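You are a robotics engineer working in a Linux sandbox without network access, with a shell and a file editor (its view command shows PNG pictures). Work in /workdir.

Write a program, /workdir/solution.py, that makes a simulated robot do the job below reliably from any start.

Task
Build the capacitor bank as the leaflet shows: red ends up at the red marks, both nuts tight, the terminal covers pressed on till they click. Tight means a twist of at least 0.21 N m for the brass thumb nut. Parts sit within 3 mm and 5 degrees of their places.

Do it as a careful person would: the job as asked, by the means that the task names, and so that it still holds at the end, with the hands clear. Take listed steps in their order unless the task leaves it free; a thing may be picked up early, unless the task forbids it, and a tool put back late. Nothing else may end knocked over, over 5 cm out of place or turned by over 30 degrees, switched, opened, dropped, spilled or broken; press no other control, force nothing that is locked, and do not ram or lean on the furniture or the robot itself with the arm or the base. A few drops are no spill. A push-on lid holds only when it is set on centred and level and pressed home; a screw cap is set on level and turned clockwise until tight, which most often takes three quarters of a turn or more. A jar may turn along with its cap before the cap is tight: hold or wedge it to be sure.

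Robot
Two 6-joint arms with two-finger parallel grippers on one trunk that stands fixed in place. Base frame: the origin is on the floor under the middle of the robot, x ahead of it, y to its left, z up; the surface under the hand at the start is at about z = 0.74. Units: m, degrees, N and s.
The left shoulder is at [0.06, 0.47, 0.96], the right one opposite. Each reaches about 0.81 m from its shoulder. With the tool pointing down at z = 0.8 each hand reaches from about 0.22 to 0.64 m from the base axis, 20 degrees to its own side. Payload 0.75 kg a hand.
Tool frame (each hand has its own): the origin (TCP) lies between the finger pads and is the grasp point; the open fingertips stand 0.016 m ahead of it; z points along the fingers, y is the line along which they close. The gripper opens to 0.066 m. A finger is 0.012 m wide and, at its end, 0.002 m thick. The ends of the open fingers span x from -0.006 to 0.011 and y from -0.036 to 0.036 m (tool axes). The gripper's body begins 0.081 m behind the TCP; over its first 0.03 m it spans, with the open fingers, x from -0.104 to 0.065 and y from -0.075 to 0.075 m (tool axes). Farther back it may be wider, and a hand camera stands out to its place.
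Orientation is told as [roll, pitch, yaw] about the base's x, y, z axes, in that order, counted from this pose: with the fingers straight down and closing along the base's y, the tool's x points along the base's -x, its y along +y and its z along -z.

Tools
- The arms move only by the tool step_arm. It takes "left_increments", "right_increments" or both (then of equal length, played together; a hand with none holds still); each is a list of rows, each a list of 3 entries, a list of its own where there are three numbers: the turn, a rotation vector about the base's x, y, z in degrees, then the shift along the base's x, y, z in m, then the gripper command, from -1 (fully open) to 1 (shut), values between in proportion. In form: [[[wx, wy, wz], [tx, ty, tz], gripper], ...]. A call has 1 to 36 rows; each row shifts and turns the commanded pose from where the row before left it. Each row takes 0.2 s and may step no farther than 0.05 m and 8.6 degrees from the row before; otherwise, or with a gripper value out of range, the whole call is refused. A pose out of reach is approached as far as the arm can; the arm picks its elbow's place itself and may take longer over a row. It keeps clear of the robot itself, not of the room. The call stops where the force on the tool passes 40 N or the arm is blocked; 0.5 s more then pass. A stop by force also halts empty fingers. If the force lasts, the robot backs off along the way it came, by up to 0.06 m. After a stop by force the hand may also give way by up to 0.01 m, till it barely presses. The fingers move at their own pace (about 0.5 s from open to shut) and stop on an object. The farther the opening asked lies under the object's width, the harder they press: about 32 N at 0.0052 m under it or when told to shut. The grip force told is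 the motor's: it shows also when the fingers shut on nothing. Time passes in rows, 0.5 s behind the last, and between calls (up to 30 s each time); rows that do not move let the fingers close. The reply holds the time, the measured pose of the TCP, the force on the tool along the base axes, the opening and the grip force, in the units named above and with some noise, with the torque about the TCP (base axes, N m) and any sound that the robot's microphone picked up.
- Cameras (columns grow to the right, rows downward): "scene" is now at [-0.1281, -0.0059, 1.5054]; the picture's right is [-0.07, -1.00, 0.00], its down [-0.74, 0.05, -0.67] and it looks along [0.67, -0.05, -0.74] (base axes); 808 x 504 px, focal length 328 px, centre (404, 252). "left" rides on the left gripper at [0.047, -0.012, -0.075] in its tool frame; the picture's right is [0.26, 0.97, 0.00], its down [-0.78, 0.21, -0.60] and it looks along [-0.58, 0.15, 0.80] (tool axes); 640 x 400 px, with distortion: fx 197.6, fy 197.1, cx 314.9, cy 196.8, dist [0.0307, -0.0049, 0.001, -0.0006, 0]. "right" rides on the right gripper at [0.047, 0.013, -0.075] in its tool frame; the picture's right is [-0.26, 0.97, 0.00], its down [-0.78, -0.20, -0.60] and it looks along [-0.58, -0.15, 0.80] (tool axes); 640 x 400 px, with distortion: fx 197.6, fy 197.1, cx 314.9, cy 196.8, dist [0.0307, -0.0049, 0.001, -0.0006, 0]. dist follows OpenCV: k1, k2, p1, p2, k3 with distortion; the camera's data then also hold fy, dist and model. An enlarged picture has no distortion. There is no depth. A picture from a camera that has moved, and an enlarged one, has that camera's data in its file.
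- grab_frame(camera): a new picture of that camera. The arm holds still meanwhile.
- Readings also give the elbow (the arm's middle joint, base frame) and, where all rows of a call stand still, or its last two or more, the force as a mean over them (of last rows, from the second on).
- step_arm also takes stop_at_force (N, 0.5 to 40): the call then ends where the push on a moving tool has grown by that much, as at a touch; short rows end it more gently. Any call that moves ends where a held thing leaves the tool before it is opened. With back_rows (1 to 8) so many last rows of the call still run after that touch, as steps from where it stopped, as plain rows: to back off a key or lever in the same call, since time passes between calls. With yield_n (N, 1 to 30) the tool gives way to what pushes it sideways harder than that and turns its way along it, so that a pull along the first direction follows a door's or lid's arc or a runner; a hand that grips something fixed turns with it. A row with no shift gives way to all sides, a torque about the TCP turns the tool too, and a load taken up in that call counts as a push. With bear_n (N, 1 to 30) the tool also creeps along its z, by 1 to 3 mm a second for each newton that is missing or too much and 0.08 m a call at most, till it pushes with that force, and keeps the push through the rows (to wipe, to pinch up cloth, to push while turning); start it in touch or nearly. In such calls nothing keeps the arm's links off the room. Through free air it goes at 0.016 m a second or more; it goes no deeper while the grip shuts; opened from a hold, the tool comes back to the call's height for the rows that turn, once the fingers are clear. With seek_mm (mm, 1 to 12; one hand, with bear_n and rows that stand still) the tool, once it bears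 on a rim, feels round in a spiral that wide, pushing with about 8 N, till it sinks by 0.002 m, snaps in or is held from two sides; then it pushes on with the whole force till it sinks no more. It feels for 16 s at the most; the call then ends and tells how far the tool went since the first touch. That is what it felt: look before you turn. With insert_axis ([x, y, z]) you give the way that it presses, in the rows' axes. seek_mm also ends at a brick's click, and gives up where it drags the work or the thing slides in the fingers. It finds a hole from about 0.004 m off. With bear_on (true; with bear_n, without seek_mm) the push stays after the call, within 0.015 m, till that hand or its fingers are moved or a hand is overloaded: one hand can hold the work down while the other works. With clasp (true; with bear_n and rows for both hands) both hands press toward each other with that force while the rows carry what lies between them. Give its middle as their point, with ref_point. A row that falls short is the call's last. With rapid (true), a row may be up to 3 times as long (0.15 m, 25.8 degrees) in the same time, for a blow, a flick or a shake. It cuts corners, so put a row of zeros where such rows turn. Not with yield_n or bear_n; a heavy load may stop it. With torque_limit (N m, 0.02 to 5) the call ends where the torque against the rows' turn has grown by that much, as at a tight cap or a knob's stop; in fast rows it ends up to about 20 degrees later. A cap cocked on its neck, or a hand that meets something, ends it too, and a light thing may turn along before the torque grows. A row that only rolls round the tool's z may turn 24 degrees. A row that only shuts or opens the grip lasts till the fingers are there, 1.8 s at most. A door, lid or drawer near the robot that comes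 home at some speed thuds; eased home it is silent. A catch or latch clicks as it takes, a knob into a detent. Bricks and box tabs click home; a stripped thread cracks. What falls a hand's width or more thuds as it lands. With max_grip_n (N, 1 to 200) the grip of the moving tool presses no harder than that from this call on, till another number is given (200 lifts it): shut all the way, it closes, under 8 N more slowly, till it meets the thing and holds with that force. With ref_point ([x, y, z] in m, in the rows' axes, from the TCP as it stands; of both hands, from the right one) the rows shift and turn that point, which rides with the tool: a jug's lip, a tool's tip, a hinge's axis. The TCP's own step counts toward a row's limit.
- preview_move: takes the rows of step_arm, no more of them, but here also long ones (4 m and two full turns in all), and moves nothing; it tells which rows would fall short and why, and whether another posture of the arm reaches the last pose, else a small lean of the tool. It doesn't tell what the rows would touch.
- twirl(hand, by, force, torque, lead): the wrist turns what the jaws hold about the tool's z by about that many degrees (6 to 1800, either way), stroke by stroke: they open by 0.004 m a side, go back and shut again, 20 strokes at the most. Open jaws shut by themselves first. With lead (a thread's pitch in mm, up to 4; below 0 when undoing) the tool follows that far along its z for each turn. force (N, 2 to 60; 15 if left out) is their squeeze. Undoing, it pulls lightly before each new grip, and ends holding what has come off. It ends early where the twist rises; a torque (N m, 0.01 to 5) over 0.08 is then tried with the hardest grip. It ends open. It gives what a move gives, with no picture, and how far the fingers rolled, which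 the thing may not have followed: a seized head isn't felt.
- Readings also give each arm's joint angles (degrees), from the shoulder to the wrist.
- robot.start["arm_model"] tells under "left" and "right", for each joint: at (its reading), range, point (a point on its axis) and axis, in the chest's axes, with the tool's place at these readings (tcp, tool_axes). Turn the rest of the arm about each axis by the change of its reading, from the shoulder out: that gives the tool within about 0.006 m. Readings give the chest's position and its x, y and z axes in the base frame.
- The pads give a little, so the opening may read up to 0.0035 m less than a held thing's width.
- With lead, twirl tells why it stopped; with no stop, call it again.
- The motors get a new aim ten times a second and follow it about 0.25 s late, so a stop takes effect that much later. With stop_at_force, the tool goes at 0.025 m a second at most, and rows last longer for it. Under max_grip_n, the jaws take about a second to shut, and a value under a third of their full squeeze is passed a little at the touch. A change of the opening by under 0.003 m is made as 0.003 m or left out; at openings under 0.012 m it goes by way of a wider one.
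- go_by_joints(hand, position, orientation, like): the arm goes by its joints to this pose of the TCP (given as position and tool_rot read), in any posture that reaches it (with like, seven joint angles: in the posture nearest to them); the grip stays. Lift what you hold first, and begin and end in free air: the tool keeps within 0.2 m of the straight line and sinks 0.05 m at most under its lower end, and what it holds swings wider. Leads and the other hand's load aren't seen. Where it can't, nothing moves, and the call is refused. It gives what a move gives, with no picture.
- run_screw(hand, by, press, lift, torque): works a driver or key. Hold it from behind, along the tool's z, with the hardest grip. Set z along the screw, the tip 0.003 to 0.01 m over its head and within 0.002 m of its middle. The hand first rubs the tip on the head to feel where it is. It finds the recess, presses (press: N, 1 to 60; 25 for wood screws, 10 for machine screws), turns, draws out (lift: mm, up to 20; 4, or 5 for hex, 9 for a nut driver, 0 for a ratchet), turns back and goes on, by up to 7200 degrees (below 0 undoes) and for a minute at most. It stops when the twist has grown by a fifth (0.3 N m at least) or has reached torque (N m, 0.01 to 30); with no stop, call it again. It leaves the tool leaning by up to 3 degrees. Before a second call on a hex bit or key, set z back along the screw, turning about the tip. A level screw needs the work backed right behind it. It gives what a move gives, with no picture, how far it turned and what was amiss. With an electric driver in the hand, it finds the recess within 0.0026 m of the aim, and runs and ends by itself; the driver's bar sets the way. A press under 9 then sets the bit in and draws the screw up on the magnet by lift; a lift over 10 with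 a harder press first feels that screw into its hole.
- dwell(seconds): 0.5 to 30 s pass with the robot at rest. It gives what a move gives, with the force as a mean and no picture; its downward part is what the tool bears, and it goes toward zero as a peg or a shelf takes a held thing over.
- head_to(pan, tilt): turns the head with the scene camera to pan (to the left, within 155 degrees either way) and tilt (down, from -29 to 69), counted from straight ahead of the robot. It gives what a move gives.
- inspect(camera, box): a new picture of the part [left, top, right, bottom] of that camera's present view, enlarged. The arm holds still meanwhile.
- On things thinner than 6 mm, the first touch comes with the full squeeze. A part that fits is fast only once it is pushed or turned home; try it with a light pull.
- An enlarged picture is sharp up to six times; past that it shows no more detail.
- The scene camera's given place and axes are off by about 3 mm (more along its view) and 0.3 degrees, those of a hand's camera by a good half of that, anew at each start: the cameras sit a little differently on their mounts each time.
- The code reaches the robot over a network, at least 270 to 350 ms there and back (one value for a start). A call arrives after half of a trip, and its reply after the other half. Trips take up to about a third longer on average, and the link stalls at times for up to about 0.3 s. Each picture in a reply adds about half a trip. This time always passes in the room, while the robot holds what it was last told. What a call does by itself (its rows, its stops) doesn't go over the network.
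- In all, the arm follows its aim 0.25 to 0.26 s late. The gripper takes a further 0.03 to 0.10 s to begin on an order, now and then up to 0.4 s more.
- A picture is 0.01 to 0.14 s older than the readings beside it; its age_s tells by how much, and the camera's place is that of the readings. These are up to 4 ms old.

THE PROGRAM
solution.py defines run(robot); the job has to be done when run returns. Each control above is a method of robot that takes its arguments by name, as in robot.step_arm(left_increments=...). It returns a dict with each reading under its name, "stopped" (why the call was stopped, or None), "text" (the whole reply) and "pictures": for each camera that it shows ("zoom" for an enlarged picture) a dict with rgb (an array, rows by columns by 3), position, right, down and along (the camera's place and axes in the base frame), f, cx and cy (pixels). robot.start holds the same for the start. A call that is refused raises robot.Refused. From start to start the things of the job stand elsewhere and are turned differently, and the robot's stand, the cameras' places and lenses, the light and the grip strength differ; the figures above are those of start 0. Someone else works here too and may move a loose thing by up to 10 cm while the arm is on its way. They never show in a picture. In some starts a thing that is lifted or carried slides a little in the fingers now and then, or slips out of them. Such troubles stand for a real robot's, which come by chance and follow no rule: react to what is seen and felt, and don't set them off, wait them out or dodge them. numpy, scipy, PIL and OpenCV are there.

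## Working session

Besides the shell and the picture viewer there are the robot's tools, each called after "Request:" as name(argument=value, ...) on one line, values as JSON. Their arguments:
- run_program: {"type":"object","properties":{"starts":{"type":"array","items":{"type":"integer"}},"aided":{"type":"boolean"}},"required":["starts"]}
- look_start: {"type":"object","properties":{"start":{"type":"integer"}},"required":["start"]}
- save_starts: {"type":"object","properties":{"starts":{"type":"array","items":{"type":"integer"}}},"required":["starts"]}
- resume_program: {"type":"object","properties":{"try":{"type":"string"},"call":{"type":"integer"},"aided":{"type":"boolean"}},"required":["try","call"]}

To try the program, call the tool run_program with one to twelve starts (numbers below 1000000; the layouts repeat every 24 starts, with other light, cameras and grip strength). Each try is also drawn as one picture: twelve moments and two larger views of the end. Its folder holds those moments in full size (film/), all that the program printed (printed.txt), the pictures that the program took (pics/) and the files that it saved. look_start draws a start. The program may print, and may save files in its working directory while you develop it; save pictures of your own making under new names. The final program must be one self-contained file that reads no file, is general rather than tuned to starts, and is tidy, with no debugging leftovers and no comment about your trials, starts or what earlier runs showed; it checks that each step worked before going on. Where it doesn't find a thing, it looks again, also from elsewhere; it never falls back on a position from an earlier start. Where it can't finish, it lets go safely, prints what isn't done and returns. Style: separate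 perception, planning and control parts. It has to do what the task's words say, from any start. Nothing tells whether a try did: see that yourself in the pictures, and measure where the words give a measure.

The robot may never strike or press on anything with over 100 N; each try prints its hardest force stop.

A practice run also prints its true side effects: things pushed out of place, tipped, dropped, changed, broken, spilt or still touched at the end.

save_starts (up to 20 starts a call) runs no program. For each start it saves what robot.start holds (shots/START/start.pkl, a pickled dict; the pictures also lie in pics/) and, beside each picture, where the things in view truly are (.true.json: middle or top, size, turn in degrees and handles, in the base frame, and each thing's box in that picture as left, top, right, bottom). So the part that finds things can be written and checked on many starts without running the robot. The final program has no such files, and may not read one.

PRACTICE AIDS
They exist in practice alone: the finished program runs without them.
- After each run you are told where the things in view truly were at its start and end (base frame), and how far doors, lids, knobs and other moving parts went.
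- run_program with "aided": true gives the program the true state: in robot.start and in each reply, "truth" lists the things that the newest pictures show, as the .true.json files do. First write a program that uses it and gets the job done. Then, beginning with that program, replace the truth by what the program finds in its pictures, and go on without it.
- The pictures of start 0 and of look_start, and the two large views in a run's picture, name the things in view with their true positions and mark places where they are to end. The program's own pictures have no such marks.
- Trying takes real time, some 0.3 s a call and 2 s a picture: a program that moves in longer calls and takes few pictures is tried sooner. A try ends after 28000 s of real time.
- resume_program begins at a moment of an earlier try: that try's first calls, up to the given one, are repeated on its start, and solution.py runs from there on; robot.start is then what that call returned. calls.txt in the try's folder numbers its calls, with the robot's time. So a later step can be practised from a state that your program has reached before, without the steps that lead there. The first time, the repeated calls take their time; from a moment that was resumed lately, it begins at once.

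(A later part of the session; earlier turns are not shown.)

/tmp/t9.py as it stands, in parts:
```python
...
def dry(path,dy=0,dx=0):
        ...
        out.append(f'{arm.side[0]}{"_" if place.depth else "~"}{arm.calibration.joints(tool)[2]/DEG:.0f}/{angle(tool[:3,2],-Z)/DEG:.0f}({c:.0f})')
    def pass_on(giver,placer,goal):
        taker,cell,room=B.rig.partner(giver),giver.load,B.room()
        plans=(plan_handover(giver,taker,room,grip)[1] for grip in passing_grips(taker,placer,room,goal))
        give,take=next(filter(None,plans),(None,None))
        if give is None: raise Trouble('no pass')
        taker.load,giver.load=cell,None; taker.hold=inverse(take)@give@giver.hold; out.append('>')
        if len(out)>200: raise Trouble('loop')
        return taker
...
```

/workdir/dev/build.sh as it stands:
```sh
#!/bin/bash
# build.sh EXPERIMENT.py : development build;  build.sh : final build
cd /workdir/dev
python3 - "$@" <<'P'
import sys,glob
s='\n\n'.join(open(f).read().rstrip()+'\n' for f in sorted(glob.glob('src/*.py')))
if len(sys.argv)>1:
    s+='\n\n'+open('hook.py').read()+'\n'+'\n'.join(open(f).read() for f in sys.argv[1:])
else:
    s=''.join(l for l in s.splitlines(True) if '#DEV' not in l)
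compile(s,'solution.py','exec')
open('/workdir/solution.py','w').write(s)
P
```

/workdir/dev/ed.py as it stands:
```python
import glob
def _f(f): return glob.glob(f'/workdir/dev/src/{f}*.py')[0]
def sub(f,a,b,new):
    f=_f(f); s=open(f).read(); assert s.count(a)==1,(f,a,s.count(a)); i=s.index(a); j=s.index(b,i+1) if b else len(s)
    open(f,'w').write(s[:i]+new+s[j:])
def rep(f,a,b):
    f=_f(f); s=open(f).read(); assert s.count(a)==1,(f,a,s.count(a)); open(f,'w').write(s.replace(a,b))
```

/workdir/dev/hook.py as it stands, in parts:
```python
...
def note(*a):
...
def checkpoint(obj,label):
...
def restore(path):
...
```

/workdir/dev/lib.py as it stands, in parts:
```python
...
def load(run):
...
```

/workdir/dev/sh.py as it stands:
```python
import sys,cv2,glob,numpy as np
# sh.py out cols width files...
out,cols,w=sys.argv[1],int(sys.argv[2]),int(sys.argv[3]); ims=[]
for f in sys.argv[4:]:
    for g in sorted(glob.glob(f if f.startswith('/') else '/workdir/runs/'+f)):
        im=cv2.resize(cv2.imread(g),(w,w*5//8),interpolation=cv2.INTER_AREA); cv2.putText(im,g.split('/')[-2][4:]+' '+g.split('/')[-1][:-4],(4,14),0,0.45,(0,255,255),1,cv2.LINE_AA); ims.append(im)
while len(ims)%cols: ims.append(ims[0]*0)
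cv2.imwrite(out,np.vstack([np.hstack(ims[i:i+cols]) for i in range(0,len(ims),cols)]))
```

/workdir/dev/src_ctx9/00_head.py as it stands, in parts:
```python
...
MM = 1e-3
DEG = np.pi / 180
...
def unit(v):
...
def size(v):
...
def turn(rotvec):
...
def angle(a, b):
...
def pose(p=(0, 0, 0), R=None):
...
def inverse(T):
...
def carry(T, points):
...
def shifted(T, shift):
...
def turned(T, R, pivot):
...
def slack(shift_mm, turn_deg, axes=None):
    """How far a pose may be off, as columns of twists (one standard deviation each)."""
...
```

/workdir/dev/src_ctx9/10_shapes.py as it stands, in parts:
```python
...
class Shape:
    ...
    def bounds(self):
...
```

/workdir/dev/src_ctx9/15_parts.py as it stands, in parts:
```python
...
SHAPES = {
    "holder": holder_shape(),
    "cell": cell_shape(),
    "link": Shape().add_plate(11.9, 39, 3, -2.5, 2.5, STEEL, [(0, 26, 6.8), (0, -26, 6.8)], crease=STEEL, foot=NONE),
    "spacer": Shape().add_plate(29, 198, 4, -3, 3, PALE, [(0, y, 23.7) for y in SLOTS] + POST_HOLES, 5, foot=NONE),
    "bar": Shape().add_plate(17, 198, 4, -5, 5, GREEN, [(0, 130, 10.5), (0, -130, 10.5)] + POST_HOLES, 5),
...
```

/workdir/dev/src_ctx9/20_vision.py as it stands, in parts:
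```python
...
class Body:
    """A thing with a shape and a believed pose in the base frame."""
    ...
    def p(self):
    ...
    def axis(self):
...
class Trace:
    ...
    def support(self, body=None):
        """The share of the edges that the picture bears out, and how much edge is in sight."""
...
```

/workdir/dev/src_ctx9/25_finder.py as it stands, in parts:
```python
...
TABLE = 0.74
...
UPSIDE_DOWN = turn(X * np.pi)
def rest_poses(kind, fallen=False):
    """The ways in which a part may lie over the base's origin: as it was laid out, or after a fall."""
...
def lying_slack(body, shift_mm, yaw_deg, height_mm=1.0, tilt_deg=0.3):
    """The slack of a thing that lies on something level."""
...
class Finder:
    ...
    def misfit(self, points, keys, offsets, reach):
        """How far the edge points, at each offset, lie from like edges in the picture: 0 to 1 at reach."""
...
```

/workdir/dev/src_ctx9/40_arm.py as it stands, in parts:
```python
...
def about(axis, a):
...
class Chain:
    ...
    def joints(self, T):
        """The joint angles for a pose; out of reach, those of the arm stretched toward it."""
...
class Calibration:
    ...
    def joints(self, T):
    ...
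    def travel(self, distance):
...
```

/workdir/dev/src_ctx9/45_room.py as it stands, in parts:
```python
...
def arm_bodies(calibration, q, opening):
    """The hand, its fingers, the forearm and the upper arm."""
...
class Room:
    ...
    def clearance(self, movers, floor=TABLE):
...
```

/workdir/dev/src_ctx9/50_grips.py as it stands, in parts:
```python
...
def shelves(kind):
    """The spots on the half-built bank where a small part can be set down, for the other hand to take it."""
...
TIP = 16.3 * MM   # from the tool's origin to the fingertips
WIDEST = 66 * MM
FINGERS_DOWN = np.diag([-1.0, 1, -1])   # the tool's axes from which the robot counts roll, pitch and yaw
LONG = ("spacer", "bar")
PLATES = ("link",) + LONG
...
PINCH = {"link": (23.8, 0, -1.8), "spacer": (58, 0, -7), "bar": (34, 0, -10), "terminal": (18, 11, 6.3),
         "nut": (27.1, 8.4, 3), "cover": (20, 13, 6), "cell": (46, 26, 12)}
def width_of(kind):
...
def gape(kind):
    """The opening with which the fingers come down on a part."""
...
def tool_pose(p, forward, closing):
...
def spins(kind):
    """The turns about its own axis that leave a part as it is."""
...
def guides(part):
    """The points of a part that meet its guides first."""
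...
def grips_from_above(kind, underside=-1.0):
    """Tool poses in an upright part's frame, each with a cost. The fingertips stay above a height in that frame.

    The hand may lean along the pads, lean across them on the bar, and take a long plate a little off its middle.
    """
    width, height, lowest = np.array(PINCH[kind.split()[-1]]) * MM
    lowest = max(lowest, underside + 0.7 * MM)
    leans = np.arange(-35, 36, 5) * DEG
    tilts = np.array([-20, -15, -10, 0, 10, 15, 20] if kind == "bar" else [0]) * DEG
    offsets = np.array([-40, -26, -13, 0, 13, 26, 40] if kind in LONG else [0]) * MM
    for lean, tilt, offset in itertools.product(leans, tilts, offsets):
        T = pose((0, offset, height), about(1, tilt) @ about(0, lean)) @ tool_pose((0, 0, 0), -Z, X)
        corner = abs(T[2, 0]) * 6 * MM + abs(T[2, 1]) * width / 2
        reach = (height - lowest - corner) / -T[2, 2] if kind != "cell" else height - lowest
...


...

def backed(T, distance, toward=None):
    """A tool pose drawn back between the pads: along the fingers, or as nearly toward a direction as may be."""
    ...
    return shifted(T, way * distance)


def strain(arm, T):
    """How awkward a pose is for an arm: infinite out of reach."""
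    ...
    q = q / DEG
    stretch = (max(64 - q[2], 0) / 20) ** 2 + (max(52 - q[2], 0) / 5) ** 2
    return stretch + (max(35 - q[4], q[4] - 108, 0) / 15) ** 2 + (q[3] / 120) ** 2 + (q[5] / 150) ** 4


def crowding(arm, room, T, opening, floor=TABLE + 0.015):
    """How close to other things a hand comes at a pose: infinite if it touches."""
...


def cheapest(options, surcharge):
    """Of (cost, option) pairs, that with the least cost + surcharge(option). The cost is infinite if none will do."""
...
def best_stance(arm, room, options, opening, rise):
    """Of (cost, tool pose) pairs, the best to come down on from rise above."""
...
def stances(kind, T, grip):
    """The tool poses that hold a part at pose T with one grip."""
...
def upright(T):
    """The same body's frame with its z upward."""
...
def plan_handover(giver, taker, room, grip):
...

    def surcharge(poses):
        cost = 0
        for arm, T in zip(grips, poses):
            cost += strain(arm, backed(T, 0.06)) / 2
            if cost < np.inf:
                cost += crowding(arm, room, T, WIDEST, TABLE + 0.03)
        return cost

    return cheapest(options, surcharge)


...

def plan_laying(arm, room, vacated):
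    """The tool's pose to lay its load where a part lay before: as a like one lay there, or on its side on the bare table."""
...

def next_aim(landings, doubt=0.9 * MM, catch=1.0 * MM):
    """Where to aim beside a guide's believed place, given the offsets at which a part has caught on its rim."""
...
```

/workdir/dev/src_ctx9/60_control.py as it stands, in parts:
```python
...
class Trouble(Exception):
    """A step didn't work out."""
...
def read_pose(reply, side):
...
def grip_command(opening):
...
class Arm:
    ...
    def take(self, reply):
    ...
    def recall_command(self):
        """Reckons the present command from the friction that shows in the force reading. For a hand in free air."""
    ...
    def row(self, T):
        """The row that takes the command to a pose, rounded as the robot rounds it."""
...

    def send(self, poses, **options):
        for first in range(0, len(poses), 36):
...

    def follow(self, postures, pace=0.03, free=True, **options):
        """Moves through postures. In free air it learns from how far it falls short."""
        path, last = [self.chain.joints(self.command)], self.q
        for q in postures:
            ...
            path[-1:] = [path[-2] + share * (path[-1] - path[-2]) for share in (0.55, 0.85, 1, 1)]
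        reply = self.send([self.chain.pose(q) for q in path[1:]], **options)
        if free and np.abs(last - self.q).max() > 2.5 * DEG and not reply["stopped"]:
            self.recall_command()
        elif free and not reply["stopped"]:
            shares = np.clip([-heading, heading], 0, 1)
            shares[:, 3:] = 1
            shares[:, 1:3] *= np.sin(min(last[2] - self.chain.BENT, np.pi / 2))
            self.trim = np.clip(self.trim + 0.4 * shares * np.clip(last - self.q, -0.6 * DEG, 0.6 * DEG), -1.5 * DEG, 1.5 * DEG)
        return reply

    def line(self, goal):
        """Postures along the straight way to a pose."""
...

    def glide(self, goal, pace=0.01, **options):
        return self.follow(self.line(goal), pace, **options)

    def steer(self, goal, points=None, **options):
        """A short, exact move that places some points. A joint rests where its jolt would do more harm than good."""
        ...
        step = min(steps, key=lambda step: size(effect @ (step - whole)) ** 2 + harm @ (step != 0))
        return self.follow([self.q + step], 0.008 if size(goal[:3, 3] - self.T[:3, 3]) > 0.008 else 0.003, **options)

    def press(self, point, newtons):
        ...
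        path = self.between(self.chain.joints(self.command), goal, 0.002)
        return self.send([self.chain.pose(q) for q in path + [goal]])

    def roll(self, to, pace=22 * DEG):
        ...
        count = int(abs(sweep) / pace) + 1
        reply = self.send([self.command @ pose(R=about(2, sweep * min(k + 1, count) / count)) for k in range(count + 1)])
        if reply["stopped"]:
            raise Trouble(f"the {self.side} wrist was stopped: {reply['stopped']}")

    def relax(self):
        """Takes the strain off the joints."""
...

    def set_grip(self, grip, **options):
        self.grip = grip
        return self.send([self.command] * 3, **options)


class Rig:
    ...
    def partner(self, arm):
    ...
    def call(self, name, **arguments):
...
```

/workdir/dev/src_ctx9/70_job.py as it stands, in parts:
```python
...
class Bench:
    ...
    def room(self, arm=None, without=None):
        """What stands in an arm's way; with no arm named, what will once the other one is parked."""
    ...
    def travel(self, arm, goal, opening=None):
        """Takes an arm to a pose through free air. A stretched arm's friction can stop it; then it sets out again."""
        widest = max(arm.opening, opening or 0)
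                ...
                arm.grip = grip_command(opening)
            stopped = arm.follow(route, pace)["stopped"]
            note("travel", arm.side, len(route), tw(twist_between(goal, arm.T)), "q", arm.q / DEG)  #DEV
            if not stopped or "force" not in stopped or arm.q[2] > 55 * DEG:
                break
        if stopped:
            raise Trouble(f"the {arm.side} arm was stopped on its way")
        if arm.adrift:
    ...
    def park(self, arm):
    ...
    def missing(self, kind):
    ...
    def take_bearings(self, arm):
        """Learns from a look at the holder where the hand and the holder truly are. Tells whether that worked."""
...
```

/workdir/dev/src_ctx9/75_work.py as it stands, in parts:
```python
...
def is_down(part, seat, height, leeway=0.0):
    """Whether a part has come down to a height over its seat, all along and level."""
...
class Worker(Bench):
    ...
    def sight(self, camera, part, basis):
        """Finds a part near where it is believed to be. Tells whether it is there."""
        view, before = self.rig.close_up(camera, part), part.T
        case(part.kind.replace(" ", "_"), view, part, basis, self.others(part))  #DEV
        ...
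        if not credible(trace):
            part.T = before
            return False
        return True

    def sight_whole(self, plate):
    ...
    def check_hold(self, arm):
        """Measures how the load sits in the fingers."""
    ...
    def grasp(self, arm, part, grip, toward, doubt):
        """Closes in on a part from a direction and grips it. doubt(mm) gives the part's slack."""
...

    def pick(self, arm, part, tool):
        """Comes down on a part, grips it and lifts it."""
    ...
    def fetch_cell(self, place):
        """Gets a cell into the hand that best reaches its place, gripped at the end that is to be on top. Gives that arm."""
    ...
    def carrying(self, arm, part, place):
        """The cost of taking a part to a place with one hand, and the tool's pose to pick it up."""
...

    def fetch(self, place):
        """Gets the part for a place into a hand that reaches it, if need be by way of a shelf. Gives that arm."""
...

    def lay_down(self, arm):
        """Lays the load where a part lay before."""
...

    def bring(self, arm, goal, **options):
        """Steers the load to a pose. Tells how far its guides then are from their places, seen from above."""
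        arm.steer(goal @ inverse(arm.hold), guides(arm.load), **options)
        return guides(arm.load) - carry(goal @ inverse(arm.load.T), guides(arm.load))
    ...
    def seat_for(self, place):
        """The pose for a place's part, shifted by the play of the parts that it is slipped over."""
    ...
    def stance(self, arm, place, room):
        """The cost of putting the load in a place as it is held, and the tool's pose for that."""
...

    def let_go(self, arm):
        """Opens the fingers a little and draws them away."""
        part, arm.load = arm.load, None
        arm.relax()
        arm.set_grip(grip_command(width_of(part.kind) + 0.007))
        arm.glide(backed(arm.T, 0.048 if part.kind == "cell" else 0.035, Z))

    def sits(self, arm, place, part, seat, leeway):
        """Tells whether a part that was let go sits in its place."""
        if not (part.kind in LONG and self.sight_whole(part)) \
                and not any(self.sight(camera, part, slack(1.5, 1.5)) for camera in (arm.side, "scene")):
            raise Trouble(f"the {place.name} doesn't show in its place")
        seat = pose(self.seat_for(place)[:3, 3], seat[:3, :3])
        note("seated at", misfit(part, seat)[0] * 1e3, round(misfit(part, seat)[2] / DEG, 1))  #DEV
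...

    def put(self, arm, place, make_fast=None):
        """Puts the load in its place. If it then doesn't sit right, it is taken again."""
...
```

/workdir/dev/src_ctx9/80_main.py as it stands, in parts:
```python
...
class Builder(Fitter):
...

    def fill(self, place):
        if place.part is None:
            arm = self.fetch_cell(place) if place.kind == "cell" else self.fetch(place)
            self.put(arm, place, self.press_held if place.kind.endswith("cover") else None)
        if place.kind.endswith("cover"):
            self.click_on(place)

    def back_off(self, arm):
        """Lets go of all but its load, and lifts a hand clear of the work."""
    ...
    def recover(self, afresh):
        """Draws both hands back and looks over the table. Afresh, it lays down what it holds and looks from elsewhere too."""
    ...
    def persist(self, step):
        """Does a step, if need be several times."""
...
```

```bash
cd /workdir/dev; python3 - <<'E'
from ed import *
# handover: whole way in and out, and the cell itself
sub('50','    def surcharge(poses):','    return cheapest(options, surcharge)','''    def surcharge(poses):
        cost = sum(strain(arm, backed(T, 0.06)) / 2 for arm, T in zip(grips, poses))
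        if room.clearance([Body(giver.load.shape, poses[0] @ giver.hold)]) < 0.015:
            return np.inf
        for gap, (arm, T) in itertools.product((0, 0.07, 0.035, 0.018, 0.052), zip(grips, poses)):
            if cost < np.inf:
                cost += crowding(arm, room, backed(T, gap), WIDEST, TABLE + 0.03, 0.008) / 2
        return cost

''')
sub('50','def crowding(','def cheapest(','''def crowding(arm, room, T, opening, floor=TABLE + 0.015, spare=0.0):
    """How close to other things a hand comes at a pose: infinite if it has no room to spare."""
    hand, *fingers, forearm, _ = arm_bodies(arm.calibration, arm.calibration.joints(T), opening)
    gaps = room.clearance([hand, forearm], floor) - spare, room.clearance(fingers, 0) - spare
    if gaps[0] < 0.001 or gaps[1] < -0.0015:
        return np.inf
    return (max(0.016 - gaps[0], 0) / 0.008) ** 2 + (max(0.005 - gaps[1], 0) / 0.004) ** 2


''')
rep('50','''    stretch = (max(64 - q[2], 0) / 20) ** 2 + (max(52 - q[2], 0) / 5) ** 2
''','''    stretch = (max(64 - q[2], 0) / 20) ** 2 + (max(52 - q[2], 0) / 5) ** 2 + (max(q[1] - 62, 0) / 3) ** 2
''')
rep('50','''    offsets = np.array([-40, -26, -13, 0, 13, 26, 40] if kind in LONG else [0]) * MM
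''','''    offsets = np.array([-40, -26, -13, 0, 13, 26, 40] if kind in LONG else [-7, 0, 7] if kind == "link" else [0]) * MM
''')
rep('50','and take a long plate a little off its middle','and take a plate a little off its middle')
rep('50','''def backed(T, distance''','''def has_fallen(part):
    """Whether a terminal, a nut or a cover doesn't stand on its base."""
    return part.kind not in PLATES + ("cell",) and part.axis[2] < 0.9


def grips_on_fallen(part):
    """Tool poses that pinch a fallen part across its axis. The nearer to a grip from its top, the less they cost."""
    _, height, lowest = np.array(PINCH[part.kind.split()[-1]]) * MM
    across, corners = np.cross(part.axis, Z), np.array([(-6 * MM, 0, TIP), (6 * MM, 0, TIP)])
    closings = unit([across, -across]) if size(across) > 0.5 else [spin[:3, 0] for spin in spins(part.kind)]
    for closing, lean in itertools.product(closings, np.arange(-48, 49, 4) * DEG):
        T = tool_pose(carry(part.T, Z * height), turn(closing * lean) @ -Z, closing) @ pose(Z * (4 * MM - TIP))
        T = shifted(T, part.axis * max(lowest - carry(inverse(part.T) @ T, corners)[:, 2].min(), 0))
        yield angle(T[:3, 2], -part.axis) / (2 * DEG), shifted(T, Z * max(TABLE + MM - carry(T, corners)[:, 2].min(), 0))


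def backed(T, distance''')
sub('50','def plan_laying(','def next_aim(','''def laying_cost(kind, T):
    """The cost of letting a part go on the table in a pose: little if it then stands, more if it lies on its side."""
    tilt = angle((upright(T) if kind in PLATES else T)[:3, 2], Z)
    rests = [angle(rest[:3, 2], Z) for rest in rest_poses(kind, True) + rest_poses(kind) * (kind != "cell")]
    return min(rest / (3 * DEG) + ((tilt - rest) / ((4 if rest else 6) * DEG)) ** 2 for rest in rests)


def plan_laying(arm, room, vacated):
    """The tool's pose to lay its load where a part lay before: as a like one lay there, or else on the bare table."""
    part, options = arm.load, []
    leaning = [pose(R=about(1, pitch) @ FINGERS_DOWN) for pitch in np.arange(-48, 49, 4) * DEG]
    leaning = [(laying_cost(part.kind, T @ arm.hold), shifted(T, Z * (TABLE - carry(T @ arm.hold, part.shape.probes)[:, 2].min())))
               for T in leaning if part.kind not in LONG]
    for spot in vacated:
        if spot.kind == part.kind and not has_fallen(spot):
            ends = [np.eye(4)] + [pose(R=UPSIDE_DOWN)] * (part.kind in PLATES + ("cell",))
            options += [option for end in ends for option in stances(part.kind, spot.T @ end, inverse(arm.hold))]
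        if carry(spot.T, spot.shape.probes)[:, 2].min() < TABLE + 3 * MM:
            for (cost, T), yaw in itertools.product(leaning, np.arange(0, 360, 20) * DEG):
                T = pose(spot.p * (1, 1, 0), about(2, yaw)) @ T
                lengthwise = abs((T @ arm.hold)[:3, 2] @ unit((spot.p - arm.chain.shoulder) * (1, 1, 0)))
                options += [(5 + cost + 4 * lengthwise, T)] * (cost < 80)

    def surcharge(T):
        free = room.clearance([Body(part.shape, T @ arm.hold)], 0) > 0.008
        return best_stance(arm, room, [(0, T)], width_of(part.kind) + 0.008, 0.04)[0] if free else np.inf

    return cheapest([(cost + strain(arm, T), T) for cost, T in options], surcharge)[1]


''')
# stops
rep('60','''        reply = self.send([self.chain.pose(q) for q in path[1:]], **options)
        if free and np.abs(last - self.q).max() > 2.5 * DEG and not reply["stopped"]:
            self.recall_command()
        elif free and not reply["stopped"]:
''','''        stopped = self.send([self.chain.pose(q) for q in path[1:]])
        if stopped and "reach" not in stopped and not ("force" in stopped and self.q[2] < 55 * DEG):
            raise Trouble(f"the {self.side} hand {'lost its load' if 'held' in stopped else 'met something'}")
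        if free and np.abs(last - self.q).max() > 2.5 * DEG and not stopped:
            self.recall_command()
        elif free and not stopped:
''')
rep('60','''-1.5 * DEG, 1.5 * DEG)
        return reply
''','''-1.5 * DEG, 1.5 * DEG)
        return not stopped
''')
rep('60','''    def follow(self, postures, pace=0.03, free=True, **options):
        """Moves through postures. In free air it learns from how far it falls short."""
''','''    def follow(self, postures, pace=0.03, free=True):
        """Moves through postures. In free air it learns from how far it falls short.

        Tells whether it came through: a stretched arm can be stopped by its own friction, which reads as a force.
        """
''')
sub('60','    def send(','    def follow(','''    def send(self, poses):
        """Commands one pose after another. Tells why the arm stopped short, if it did."""
        for first in range(0, len(poses), 36):
            reply = self.rig.call("step_arm", **{self.side + "_increments": [self.row(T) for T in poses[first:first + 36]]})
            stopped = reply["stopped"] or f"{self.side} hand out of reach" in reply["text"] and "out of reach"
            if stopped:
                self.command = self.chain.pose(self.q)
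                self.adrift = self.rig.partner(self).adrift = True
                return stopped

''')
rep('60','''    def glide(self, goal, pace=0.01, **options):
        return self.follow(self.line(goal), pace, **options)
''','''    def glide(self, goal, free=True):
        self.follow(self.line(goal), 0.01, free)
''')
rep('60','def steer(self, goal, points=None, **options):','def steer(self, goal, points=None, free=True):')
rep('60','        return self.follow([self.q + step], 0.008 if size(goal[:3, 3] - self.T[:3, 3]) > 0.008 else 0.003, **options)','        self.follow([self.q + step], 0.008 if size(goal[:3, 3] - self.T[:3, 3]) > 0.008 else 0.003, free)')
rep('60','        return self.send([self.chain.pose(q) for q in path + [goal]])','        self.send([self.chain.pose(q) for q in path + [goal]])')
rep('60','''        reply = self.send([self.command @ pose(R=about(2, sweep * min(k + 1, count) / count)) for k in range(count + 1)])
        if reply["stopped"]:
            raise Trouble(f"the {self.side} wrist was stopped: {reply['stopped']}")
''','''        if self.send([self.command @ pose(R=about(2, sweep * min(k + 1, count) / count)) for k in range(count + 1)]):
            raise Trouble(f"the {self.side} wrist was stopped")
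''')
rep('60','''    def set_grip(self, grip, **options):
        self.grip = grip
        return self.send([self.command] * 3, **options)
''','''    def set_grip(self, grip):
        self.grip = grip
        self.send([self.command] * 3)
''')
rep('70','''            stopped = arm.follow(route, pace)["stopped"]
''','''            arrived = arm.follow(route, pace)
''')
rep('70','''            if not stopped or "force" not in stopped or arm.q[2] > 55 * DEG:
                break
        if stopped:
''','''            if arrived:
                break
        else:
''')
rep('70',"""Takes an arm to a pose through free air. A stretched arm's friction can stop it; then it sets out again.""","""Takes an arm to a pose through free air. Where its own friction stops it, it sets out again.""")
# worker
rep('75','''Tells whether it is there."""
        view, before''','''Tells the share of its edges that show, or 0."""
        view, before''')
rep('75','''            part.T = before
            return False
        return True
''','''            part.T = before
            return 0
        return trace.support()[0]
''')
sub('75','    def pick(self','    def pass_on(','''    def check_way_up(self, arm, part):
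        """Makes sure of the way up of a nut or a cover, which looks much the same either way."""
        basis = lying_slack(part, 4, 12, 0.15, 0.2)
        share, T = self.sight(arm.side, part, basis), part.T
        if share < 0.8:
            part.T = T @ pose(Z * part.shape.bounds[1][2], UPSIDE_DOWN)
            if self.sight(arm.side, part, basis) > max(share + 0.12, 0.7):
                raise Trouble(f"the {part.kind} lies the other way up")
            part.T = T

    def pick(self, arm, part, tool):
        """Comes down on a part, grips it and lifts it."""
        self.park(self.rig.partner(arm))
        self.travel(arm, backed(tool, 0.055 if part.kind == "cell" else 0.045, Z), gape(part.kind))
        self.take_bearings(arm)
        if part.kind.endswith(("nut", "cover")):
            T = part.T
            self.check_way_up(arm, part)
            tool = shifted(tool, part.p - T[:3, 3]) if abs(part.axis[2]) > 0.9 else part.T @ inverse(T) @ tool
        level = (1.2, 0.6) if part.kind == "cell" else (0.15, 0.2)   # only a cell is big enough to show its own height
        self.grasp(arm, part, inverse(part.T) @ tool, Z,
                   lambda off: lying_slack(part, off, off * (1 + 2 * has_fallen(part)), *level))
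        self.loose.remove(part)
        if part.p[2] < self.holder.p[2] + 0.07:
            self.vacated.append(Body(part.shape, part.T, part.kind))
        arm.glide(shifted(arm.T, Z * 0.035))
        self.check_hold(arm)

''')
sub('75','    def fetch(self, place):','    def lay_down(','''    def stand_up(self, kind):
        """Stands the fallen parts of a kind on their bases again, by quarter turns."""
        def plans(part):
            for arm in self.rig.arms.values() if has_fallen(part) else ():
                cost, tool = best_stance(arm, self.room(without=part), grips_on_fallen(part), gape(kind), 0.045)
                yield cost, arm, tool

        for _ in range(5):
            if self.rig.laden or not any(has_fallen(part) for part in self.loose if part.kind == kind):
                return
            self.lay_down(self.take(kind, plans))
        raise Trouble(f"the {kind} doesn't stand up")

    def fetch(self, place, rank):
        """Gets a part for a place into a hand that reaches it, if need be by way of a shelf. Gives that arm.

        Of like parts it prefers the one that has the place's rank from the left, so that none is left too far from its place.
        """
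        kind, targets = place.kind, {}
        for arm in self.rig.arms.values():
            onward = [(Body(SHAPES[kind], self.holder.T @ shelf.T, kind), shelf) for shelf in shelves(kind)]
            targets[arm] = [(0, place)] + [(2 + self.carrying(self.rig.partner(arm), part, place)[0], shelf) for part, shelf in onward]

        def plans(part):
            off_rank = abs(sum(other.kind == kind and other.p[1] > part.p[1] for other in self.loose) - rank)
            for arm in targets:
                cost, target = cheapest(targets[arm], lambda target: self.carrying(arm, part, target)[0])
                yield cost + (arm is self.rig.left) + 3 * off_rank, arm, target and self.carrying(arm, part, target)[1]

        self.stand_up(kind)
        arm = self.rig.laden or self.take(kind, plans)
        _, target = cheapest(targets[arm], lambda target: 1.5 * self.stance(arm, target, self.room())[0])
        if target is None:
            self.lay_down(arm)
            raise Trouble(f"the {kind} can't be put in as it was held")
        if target is place:
            return arm
        self.put(arm, target)
        self.seated.remove(target.part)
        self.loose.append(target.part)
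        target.part.T = pose((*target.part.p[:2], self.seat_for(target)[2, 3]))
        return self.take(kind, lambda part: plans(part) if part is target.part else ())

''')
sub('75','    def let_go(','    def sits(','''    def let_go(self, arm):
        """Opens the fingers a little, and less where that wedges them, and draws them away."""
        arm.relax()
        part, arm.load = arm.load, None
        clear = backed(arm.T, 0.048 if part.kind == "cell" else 0.035, Z)
        for spare in (0.007, 0.001, 0.007):
            arm.set_grip(grip_command(width_of(part.kind) + spare))
            arm.glide(clear)
            if size(clear[:3, 3] - arm.T[:3, 3]) < 0.02:
                return
        raise Trouble(f"the fingers don't come clear of the {part.kind}")

''')
rep('75','''    def put(self, arm, place''','''    def look_in(self, place):
        """Looks whether a lost part lies at its place. One that doesn't sit right there counts as loose."""
        seat = shifted(self.seat_for(place), Z * place.rest)
        part = Body(SHAPES[place.kind], seat, place.kind)
        if not any(self.sight("scene", part, slack(off, off / (3 if part.kind in LONG else 0.7))) > 0.7 for off in (1.5, 5)):
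            return
        if size(misfit(part, seat)[0][:2]) < 2.6 * MM and is_down(part, seat, 0):
            place.part, part.seat = part, seat
        (self.seated if place.part else self.loose).append(part)

    def put(self, arm, place''')
sub('80','    def fill(self','        if place.kind.endswith("cover"):','''    def fill(self, place):
        if place.part is None and self.missing(place.kind):
            self.look_in(place)
        if place.part is None:
            ys = [(self.holder.T @ other.T)[1, 3] for other in self.places if other.kind == place.kind and other.part is None]
            arm = self.fetch_cell(place) if place.kind == "cell" else self.fetch(place, sum(y > ys[0] for y in ys))
            self.put(arm, place, self.press_held if place.kind.endswith("cover") else None)
''')
rep('75','''    def bring(self, arm, goal, **options):''','''    def bring(self, arm, goal, free=True):''')
rep('75','guides(arm.load), **options)','guides(arm.load), free)')
E
grep -n "options)\|\[\"stopped\"\]\|glide(.*0\.0[0-9]*, *0" src/*.py | grep -v "50_" ; cp /tmp/t9.py dry.py; nproc; (for r in 037_start4 037_start8 037_start20 037_start21; do python3 dry.py $r > /tmp/dry_$r.txt 2>&1 & done; wait); cat /tmp/dry_037*
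```

```text
src/60_control.py:110:            stopped = reply["stopped"] or f"{self.side} hand out of reach" in reply["text"] and "out of reach"
2
037_start20/state_50.pkl 0 0 | bl 1 r^58 r_50/30(1) 13s | bl 2 r^66 r_63/10(0) | bl 3 r^83 r_75/5(1) | cell 1 l^130 > > l_57/10(0) 9s | cell 2 l^94 l_52/20(1) | cell 3 l^93 > r_57/10(0) | cell 4 l^115 > r_65/5(0) | cell 5 l^100 > r_71/0(0) | cell 6 l^68 > r_82/0(0) | spacer r^39 r_71/10(0) | top link 1 l^101 l_53/30(1) | top link 2 r^78 r_68/5(0) | red t r^96 r_54/30(0) | white t r^81 r_80/0(0) | clamp bar r^49 r_98/36(1) | nut 1 r^117 r_87/0(0) | nut 2 r^127 r~54/20(0) l^56 l_81/20(0) 11s | red cover r^115 r_60/35(0) | black cover r^130 r_72/5(0)
   floor [inf, np.float64(0.0)]
037_start21/state_63.pkl 0 0 | bl 1 l^96 l_76/5(0) 11s | bl 2 l^74 l_62/10(0) 12s | bl 3 r^100 r_63/5(1) | cell 1 l^89 l_85/0(0) | cell 2 l^124 l_73/0(0) | cell 3 l^96 > r_61/25(0) 9s | cell 4 l^124 l_62/15(0) | cell 5 l^67 > r_66/5(0) | cell 6 l^115 > r_74/0(0) | spacer r^47 r_64/15(0) | top link 1 l^85 l_64/0(0) | top link 2 r^96 r_61/10(0) | red t r^80 r~64/10(0) l^60 l_104/20(0) | white t r^107 r_72/0(0) | clamp bar r^50 r_86/36(1) | nut 1 r^124 r_83/0(0) 9s | nut 2 r^121 r~59/10(0) l^61 l_110/20(0) 17s | red cover r^122 r~68/25(0) l^61 l_93/10(0) 13s | black cover r^128 r_71/0(0)
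   floor [np.float64(0.0), np.float64(0.0)]
037_start4/state_62.pkl 0 0 | bl 1 r^85 r_63/25(1) 14s | bl 2 r^101 r_63/5(0) | bl 3 r^121 r_89/5(1) | cell 1 l^110 > r_61/25(0) | cell 2 l^102 l_60/15(0) | cell 3 l^106 > r_67/5(0) | cell 4 l^98 > r_74/0(0) | cell 5 l^68 > r_86/0(0) | cell 6 l^56 > r_95/0(0) | spacer r^51 r_76/5(0) | top link 1 r^95 r_61/10(0) | top link 2 r^117 r_83/5(0) | red t r^122 r_62/25(0) | white t r^82 r_94/0(0) | clamp bar r^53 r_95/25(0) | nut 1 r^125 r_101/0(0) 9s | nut 2 r^137 r_56/35(0) 16s | red cover r^134 r_60/25(0) | black cover r^132 r_87/5(0)
   floor [np.float64(2.9), np.float64(0.0)]
037_start8/state_50.pkl 0 0 | bl 1 r^86 r_63/25(1) 12s | bl 2 r^99 r_63/5(1) | bl 3 r^119 r_86/5(1) | cell 1 l^92 > r_57/20(0) 9s | cell 2 l^90 > r_58/10(0) | cell 3 l^88 > r_66/5(0) 8s | cell 4 l^111 > r_72/0(0) | cell 5 l^65 > r_83/0(0) 8s | cell 6 l^58 > r_91/0(0) | spacer r^49 r_83/15(0) | top link 1 r^94 r_60/10(0) | top link 2 r^115 r_80/5(0) | red t r^97 r_56/20(0) | white t r^57 r_99/10(0) | clamp bar r^49 r_103/32(1) | nut 1 r^102 r_95/0(0) | nut 2 r^128 r_61/35(0) | red cover r^118 r_63/25(0) | black cover r^124 r_88/0(0)
   floor [inf, np.float64(0.0)]
```

```bash
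cd /workdir/dev; cat > exp19.py <<'E'
def job(robot):
    B=restore('/workdir/runs/037_start8/state_50.pkl'); arm=B.rig.right
    def tell(kind):
        r=B.rig.call('grab_frame',camera='scene'); key={'nut':'nut','red terminal':'red terminal','white terminal':'white terminal','red cover':'red terminal cover','black cover':'black terminal cover'}[kind]
        for x in r.get('truth',[]):
            if x['name'].endswith(key): note('TRUTH',x['name'],x.get('centre'),x.get('size'),x.get('turn'))
        for p in B.loose:
            if p.kind==kind: note('BELIEF',kind,(p.p*1e3).round(1),p.axis.round(2))
    for kind,tilt in (('nut',80),('red terminal',70),('red cover',70),('black cover',80),('nut',70)):
        try:
            part=min((p for p in B.loose if p.kind==kind),key=lambda p:p.p[0]+abs(p.p[1]+0.4))
            grip=min(grips_from_above(kind,0),key=lambda g:abs(g[1][1,2]+0.55))[1]
            cost,tool=best_stance(arm,B.room(without=part),stances(kind,part.T,grip),gape(kind),0.045)
            B.pick(arm,part,tool)
            way=arm.T[:3,1]*np.sign(np.cross(arm.T[:3,2],-Z)@arm.T[:3,1])
            B.travel(arm,turned(shifted(arm.T,-Z*0.008),turn(way*tilt*DEG),part.p))
            note('DROP',kind,part.p,part.axis); arm.set_grip(-1.0); arm.load=None
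            B.recover(False); checkpoint(B,'dropped '+kind); tell(kind)
            def step():
                if B.missing(kind): raise Trouble('missing')
                B.stand_up(kind)
                if B.rig.laden: B.lay_down(B.rig.laden); raise Trouble('laden')
            B.persist(step); B.park(arm); checkpoint(B,'stood '+kind); tell(kind)
        except Trouble as e: note('FAILED',kind,e)
E
./build.sh exp19.py
```

```text
(no output)
```

Request:
resume_program(try="037_start8", call=50, aided=true)

```text
start 8: the program ran to its end; ended at 328 s after 120 calls; force stops 0; side effects: none; picture: runs/038_start8/film.png
truly, at the start (base frame, m): capacitor cell middle [0.322, 0.206, 0.763], turned 159.0 degrees; capacitor cell middle [0.471, 0.228, 0.792], turned 74.0 degrees; capacitor cell middle [0.361, 0.064, 0.763], turned -103.0 degrees; capacitor cell middle [0.395, 0.152, 0.792], turned 102.0 degrees; capacitor cell middle [0.681, 0.178, 0.763], turned 17.0 degrees; capacitor cell middle [0.547, 0.228, 0.792], turned 130.0 degrees; link bar middle [0.37, -0.058, 0.756], turned -7.0 degrees; link bar middle [0.362, -0.109, 0.756], turned -10.0 degrees; link bar middle [0.354, -0.161, 0.756], turned -8.0 degrees; link bar middle [0.347, -0.212, 0.756], turned -6.0 degrees; link bar middle [0.339, -0.263, 0.756], turned -9.0 degrees; cell spacer middle [0.566, -0.118, 0.759], turned -89.0 degrees; clamp bar middle [0.643, -0.117, 0.761], turned -89.0 degrees; red terminal middle [0.55, -0.418, 0.756], turned -74.0 degrees; white terminal middle [0.657, -0.464, 0.756], turned -142.0 degrees; red terminal cover middle [0.44, -0.412, 0.751], turned -157.0 degrees
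truly, at the end (base frame, m): capacitor cell middle [0.322, 0.206, 0.763], turned 159.0 degrees; capacitor cell middle [0.471, 0.228, 0.792], turned 74.0 degrees; capacitor cell middle [0.361, 0.064, 0.763], turned -103.0 degrees; capacitor cell middle [0.395, 0.152, 0.792], turned 102.0 degrees; capacitor cell middle [0.681, 0.178, 0.763], turned 17.0 degrees; capacitor cell middle [0.547, 0.228, 0.792], turned 130.0 degrees; link bar middle [0.37, -0.058, 0.756], turned -7.0 degrees; link bar middle [0.362, -0.109, 0.756], turned -10.0 degrees; link bar middle [0.354, -0.161, 0.756], turned -8.0 degrees; link bar middle [0.347, -0.212, 0.756], turned -6.0 degrees; link bar middle [0.339, -0.263, 0.756], turned -9.0 degrees; cell spacer middle [0.566, -0.118, 0.759], turned -89.0 degrees; clamp bar middle [0.643, -0.117, 0.761], turned -89.0 degrees; red terminal middle [0.568, -0.385, 0.756], turned -58.0 degrees; white terminal middle [0.657, -0.464, 0.756], turned -142.0 degrees; red terminal cover middle [0.439, -0.411, 0.751], turned -157.0 degrees
```

```bash
cd /workdir/dev; ./ln 038_start8 50 400 150 | grep -v "still\|tracked\|bearings\|  down\|again\|travel"
```

```text
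[52] NO BEARINGS
[53] sight right nut 0.99 129 [1.6 1.4 -0.3 0.1 -0.2 1.3]
[54] sight right nut 0.98 129 [0 -0.2 -0.2 0 -0.1 0.2]
[55] down 0.018 [-1.7 -0.7 0 0.2 -0.1 0.1]
[56] sight right nut 0.86 130 [-0.1 -0.5 -0.1 -0.2 -0.1 0]
[57] down 0.007 [0.1 1.3 0.3 1 -0.4 0.4]
[58] down 0.002 [0.6 0.4 -0.3 0.8 -0.7 0.5]
[59] down 0 [0.9 -0.7 -0.3 0.6 -1 0.4]
[60] grasp nut 26.5 [-3.2 -1.6 5.3] [0.5 -0.8 -0.4 0.5 -0.8 0.3]
[62] sight right nut 0.92 120 [-0.3 0.3 0 0.2 0.1 0]
[63] DROP nut [0.35 -0.41 0.77] [0.16 -0.97 0.17]
[79] nut [0.88] 1 [0.31 -0.41 0.74]
[79] ===== dropped nut t=181 real=45
[80] BELIEF nut [493.1 -434 740] [0 0 1]
[80] BELIEF nut [314.5 -407.9 740.1] [0 0 1]
[80] ===== stood nut t=181 real=47
[81] BELIEF nut [493.1 -434 740] [0 0 1]
[81] BELIEF nut [314.5 -407.9 740.1] [0 0 1]
[84] sight right red terminal 0.94 300 [0.2 -0.3 -0.4 -0.1 0.1 -0.3]
[85] down 0.018 [-0.7 -0.4 -1.7 -0.2 -0.1 0]
[86] sight right red terminal 0.93 288 [-0.2 -0.1 -0.1 -0.1 0 0.1]
[87] down 0.007 [-1.4 -0.3 -1.2 0 0.2 -0.2]
[88] down 0.002 [0.5 -0.3 -0.2 0 -0.6 -0.1]
[89] down 0 [1.3 0.7 1.2 0.4 -0.7 -0.5]
[92] grasp red terminal 0.0 [2 0 -2.3] [-0.9 -0.8 0 -0.1 -0.2 -0.3]
[92] FAILED red terminal the fingers missed the red terminal
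[95] sight right red cover 0.92 112 [-0.7 -1.2 0.4 0.1 -0.1 -7.2]
[96] sight right red cover 0.91 112 [-0.1 -0.2 0.3 0 0.1 2.5]
[97] down 0.018 [-2.6 0.7 0.2 -0.5 0.4 0]
[98] sight right red cover 0.91 112 [0 0 0.3 -0.1 0.1 -0.4]
[99] down 0.007 [-1.6 0.4 -0.7 -0.3 0.4 0.1]
[100] down 0.002 [0.3 0.4 0.3 -0.3 -0.1 -0.3]
[101] down 0 [-0.4 0.5 0.4 -0.4 -0.1 -0.2]
[102] grasp red cover 18.599999999999998 [-6.4 1.8 5.4] [-0.6 0.3 -0.6 -0.4 0 -0.1]
[104] sight right red cover 0.86 86 [0.3 0.3 1.2 0.1 -0.1 0]
[104] FAILED red cover there is no free way for the right arm
[107] NO BEARINGS
[108] sight right black cover 0.86 112 [-0.5 -0.8 0.3 -0.2 0 0]
[109] sight right black cover 0.87 112 [0 0.2 0.2 -0.1 0 -0.9]
[110] down 0.018 [-1.9 0.6 -0.5 0 0.2 0.1]
[111] sight right black cover 0.90 58 [-0.1 -0.6 0.1 0 0.1 0]
[112] down 0.007 [0.8 1.2 -0.2 0.1 -0.8 0.5]
[113] down 0.002 [0.6 0.9 0 0 -0.9 0.4]
[114] down 0 [-0.6 1.1 0.9 0.6 -0.4 0.4]
[117] grasp black cover 17.9 [-2.1 -0.8 0.3] [-0.2 -0.6 -0.1 0.1 -0.5 0.4]
[119] sight right black cover 0.82 82 [-0.3 1.6 1.2 -0.1 -0.7 0]
[120] DROP black cover [0.4 -0.46 0.77] [0.07 -0.98 0.19]
[136] red terminal [0.88] 1 [0.57 -0.38 0.74]
[136] red cover [1] 1 [0.44 -0.41 0.74]
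[136] black cover [0.86 0.54 0.35] 4 [0.53 -0.34 0.74]
[136] ===== dropped black cover t=269 real=128
[137] BELIEF black cover [527.9 -337 740] [0 0 1]
[137] ===== stood black cover t=269 real=131
[138] BELIEF black cover [527.9 -337 740] [0 0 1]
[140] NO BEARINGS
[141] sight right nut 0.80 126 [-0.3 -0.8 0.3 0 0 0.2]
[142] sight right nut 0.96 126 [0 0.5 0.4 0.1 -0.2 0.1]
[143] down 0.018 [-0.3 1.1 -0.1 0.2 0 -0.1]
[144] sight right nut 0.92 129 [-0.1 0.5 0.4 -0.1 0 0]
[145] down 0.007 [-0.2 -0.6 -0.7 0.2 -0.1 0.1]
[146] down 0.002 [-0.9 -1.3 0 0 -0.1 0.1]
[147] down 0 [0 -0.9 0.7 0.8 -0.1 0]
[149] grasp nut 26.700000000000003 [0.8 1.3 0.8] [-0.7 0.2 0.5 0.8 0.1 0.3]
[151] sight right nut 0.92 120 [-0.3 0.1 0.4 0.4 0.2 0]
[152] DROP nut [0.31 -0.4 0.77] [0.2 -0.92 0.34]
[168] nut [0.81] 1 [0.31 -0.39 0.74]
[168] ===== dropped nut t=321 real=172
[169] BELIEF nut [493.1 -434 740] [0 0 1]
[169] BELIEF nut [308.7 -388.7 740] [0 0 1]
[169] ===== stood nut t=321 real=175
[170] BELIEF nut [493.1 -434 740] [0 0 1]
[170] BELIEF nut [308.7 -388.7 740] [0 0 1]
```

```bash
cd /workdir/dev; python3 - <<'E'
exec(open('/workdir/dev/lib.py').read())
L=load('038_start8')
for n in list(range(33,44)):
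    name,k,r=L[n]
    if 'right_force' in r:
        T=read_pose(r,'right'); print(n+50,name,r['right_position'],'z',T[:3,2].round(2),'y',T[:3,1].round(2),r['right_force'],r['right_grip_width'],r['t'],r.get('heard'))
    for x in r.get('truth',[]) or []:
        if x['name']=='red terminal': print('    ',x)
L=load('037_start23')
for n in (741,742):
    name,k,r=L[n]; T=read_pose(r,'right'); print(n,name,r['right_position'],'z',T[:3,2].round(2),'y',T[:3,1].round(2),r['right_force'],r['right_grip_width'],r['right_finger_force'],r['t'],r.get('heard'))
E
python3 sh.py /tmp/b.jpg 3 520 '038_start8/o0086*' '038_start8/o0104*' '038_start8/o0119*' '038_start8/o0062*' '037_start23/o0733*' '038_start8/o0151*'
```

```text
     {'name': 'red terminal', 'centre': [0.55, -0.418, 0.756], 'size': [0.028, 0.028, 0.033], 'yaw': -74.0, 'tilt': 0, 'foot_top_z': [0.74, 0.773]}
     {'name': 'red terminal', 'centre': [0.55, -0.418, 0.756], 'size': [0.028, 0.028, 0.033], 'yaw': -74.0, 'tilt': 0, 'foot_top_z': [0.74, 0.773]}
85 step_arm [0.5421, -0.4238, 0.7752] z [ 0.21  0.5  -0.84] y [-0.94  0.34 -0.03] [-2.2, -0.7, 6.1] 0.033 195.5 None
     {'name': 'red terminal', 'centre': [0.55, -0.418, 0.756], 'size': [0.028, 0.028, 0.033], 'yaw': -74.0, 'tilt': 0, 'foot_top_z': [0.74, 0.773]}
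     {'name': 'red terminal', 'centre': [0.55, -0.418, 0.756], 'size': [0.028, 0.028, 0.033], 'yaw': -74.0, 'tilt': 0, 'foot_top_z': [0.74, 0.773]}
87 step_arm [0.5411, -0.4237, 0.7646] z [ 0.2   0.5  -0.84] y [-0.94  0.34 -0.03] [-8.4, 2.0, 5.9] 0.033 197.3 None
     {'name': 'red terminal', 'centre': [0.55, -0.418, 0.756], 'size': [0.028, 0.028, 0.033], 'yaw': -74.0, 'tilt': 0, 'foot_top_z': [0.74, 0.773]}
88 step_arm [0.5429, -0.4237, 0.7606] z [ 0.21  0.51 -0.84] y [-0.94  0.33 -0.04] [-3.3, -0.2, 5.0] 0.033 198.6 None
     {'name': 'red terminal', 'centre': [0.55, -0.418, 0.756], 'size': [0.028, 0.028, 0.033], 'yaw': -74.0, 'tilt': 0, 'foot_top_z': [0.74, 0.773]}
89 step_arm [0.5437, -0.4226, 0.76] z [ 0.22  0.51 -0.83] y [-0.94  0.34 -0.04] [5.4, -1.2, 4.8] 0.033 199.7 None
     {'name': 'red terminal', 'centre': [0.55, -0.418, 0.756], 'size': [0.028, 0.028, 0.033], 'yaw': -74.0, 'tilt': 0, 'foot_top_z': [0.74, 0.773]}
90 step_arm [0.5431, -0.4227, 0.7598] z [ 0.22  0.51 -0.83] y [-0.94  0.34 -0.04] [3.3, 1.3, -3.1] 0.033 200.9 None
     {'name': 'red terminal', 'centre': [0.55, -0.418, 0.756], 'size': [0.028, 0.028, 0.033], 'yaw': -74.0, 'tilt': 0, 'foot_top_z': [0.74, 0.773]}
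91 step_arm [0.5416, -0.4238, 0.7588] z [ 0.21  0.5  -0.84] y [-0.94  0.34 -0.03] [4.5, -0.5, -3.6] 0.033 202.1 None
     {'name': 'red terminal', 'centre': [0.55, -0.418, 0.756], 'size': [0.028, 0.028, 0.033], 'yaw': -74.0, 'tilt': 0, 'foot_top_z': [0.74, 0.773]}
92 step_arm [0.5415, -0.4242, 0.7589] z [ 0.21  0.5  -0.84] y [-0.94  0.34 -0.03] [2.0, 0.0, -2.3] 0.0 203.8 None
     {'name': 'red terminal', 'centre': [0.568, -0.385, 0.756], 'size': [0.028, 0.028, 0.033], 'yaw': -58.0, 'tilt': 0, 'foot_top_z': [0.74, 0.773]}
93 step_arm [0.4325, -0.4173, 0.8018] z [ 0.1   0.53 -0.84] y [-0.99  0.15 -0.02] [13.8, -0.7, -8.7] 0.0341 206.1 None
     {'name': 'red terminal', 'centre': [0.568, -0.385, 0.756], 'size': [0.028, 0.028, 0.033], 'yaw': -58.0, 'tilt': 0, 'foot_top_z': [0.74, 0.773]}
741 step_arm [0.4006, -0.3567, 0.7635] z [-0.17  0.56 -0.81] y [-0.96 -0.27  0.02] [-3.0, -1.9, 0.1] 0.0261 32.9 1198.3 None
742 step_arm [0.4004, -0.3563, 0.7989] z [-0.17  0.56 -0.81] y [-0.96 -0.27  0.02] [-2.0, 0.5, -0.2] 0.0 17.6 1200.9 None
```

View /tmp/b.jpg

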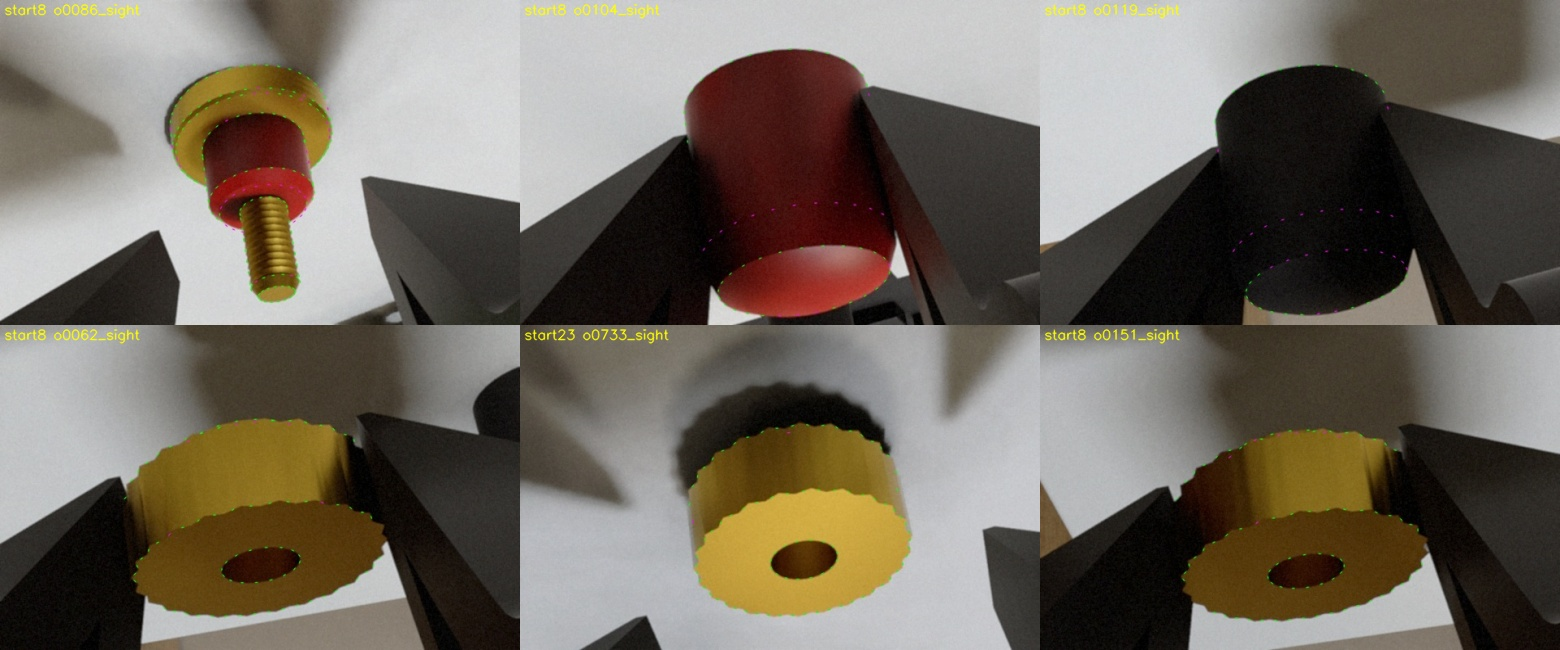

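```bash
cd /workdir/dev; python3 - <<'E'
exec(open('/workdir/dev/lib.py').read())
L=load('038_start8')
for n in (30,87,119,120):
    name,k,r=L[n]; print(n+50,name,len(r.get('truth',[])),[(x['name'],x['centre'],x['tilt']) for x in r.get('truth',[]) if 'nut' in x['name'] or 'cover' in x['name']])
E
ls ../runs/038_start8/o*survey*; python3 - <<'E'
import cv2,numpy as np,glob
fs=sorted(glob.glob('/workdir/runs/038_start8/o*survey*'))
ims=[cv2.imread(f) for f in fs]; print([i.shape for i in ims])
ims=[i[int(i.shape[0]*.25):int(i.shape[0]*.85),int(i.shape[1]*.55):int(i.shape[1]*.9)] for i in ims]
cv2.imwrite('/tmp/b.jpg',np.hstack([cv2.resize(i,(520,int(520*ims[0].shape[0]/ims[0].shape[1]))) for i in ims]))
E
```

```text
80 grab_frame 16 [('red terminal cover', [0.44, -0.412, 0.751], 0)]
137 grab_frame 16 [('red terminal cover', [0.439, -0.411, 0.751], 0)]
169 grab_frame 16 [('red terminal cover', [0.439, -0.411, 0.751], 0)]
170 grab_frame 16 [('red terminal cover', [0.439, -0.411, 0.751], 0)]
../runs/038_start8/o0079_survey.jpg
../runs/038_start8/o0136_survey.jpg
../runs/038_start8/o0168_survey.jpg
[(1008, 2424, 3), (1008, 2424, 3), (1008, 2424, 3)]
```

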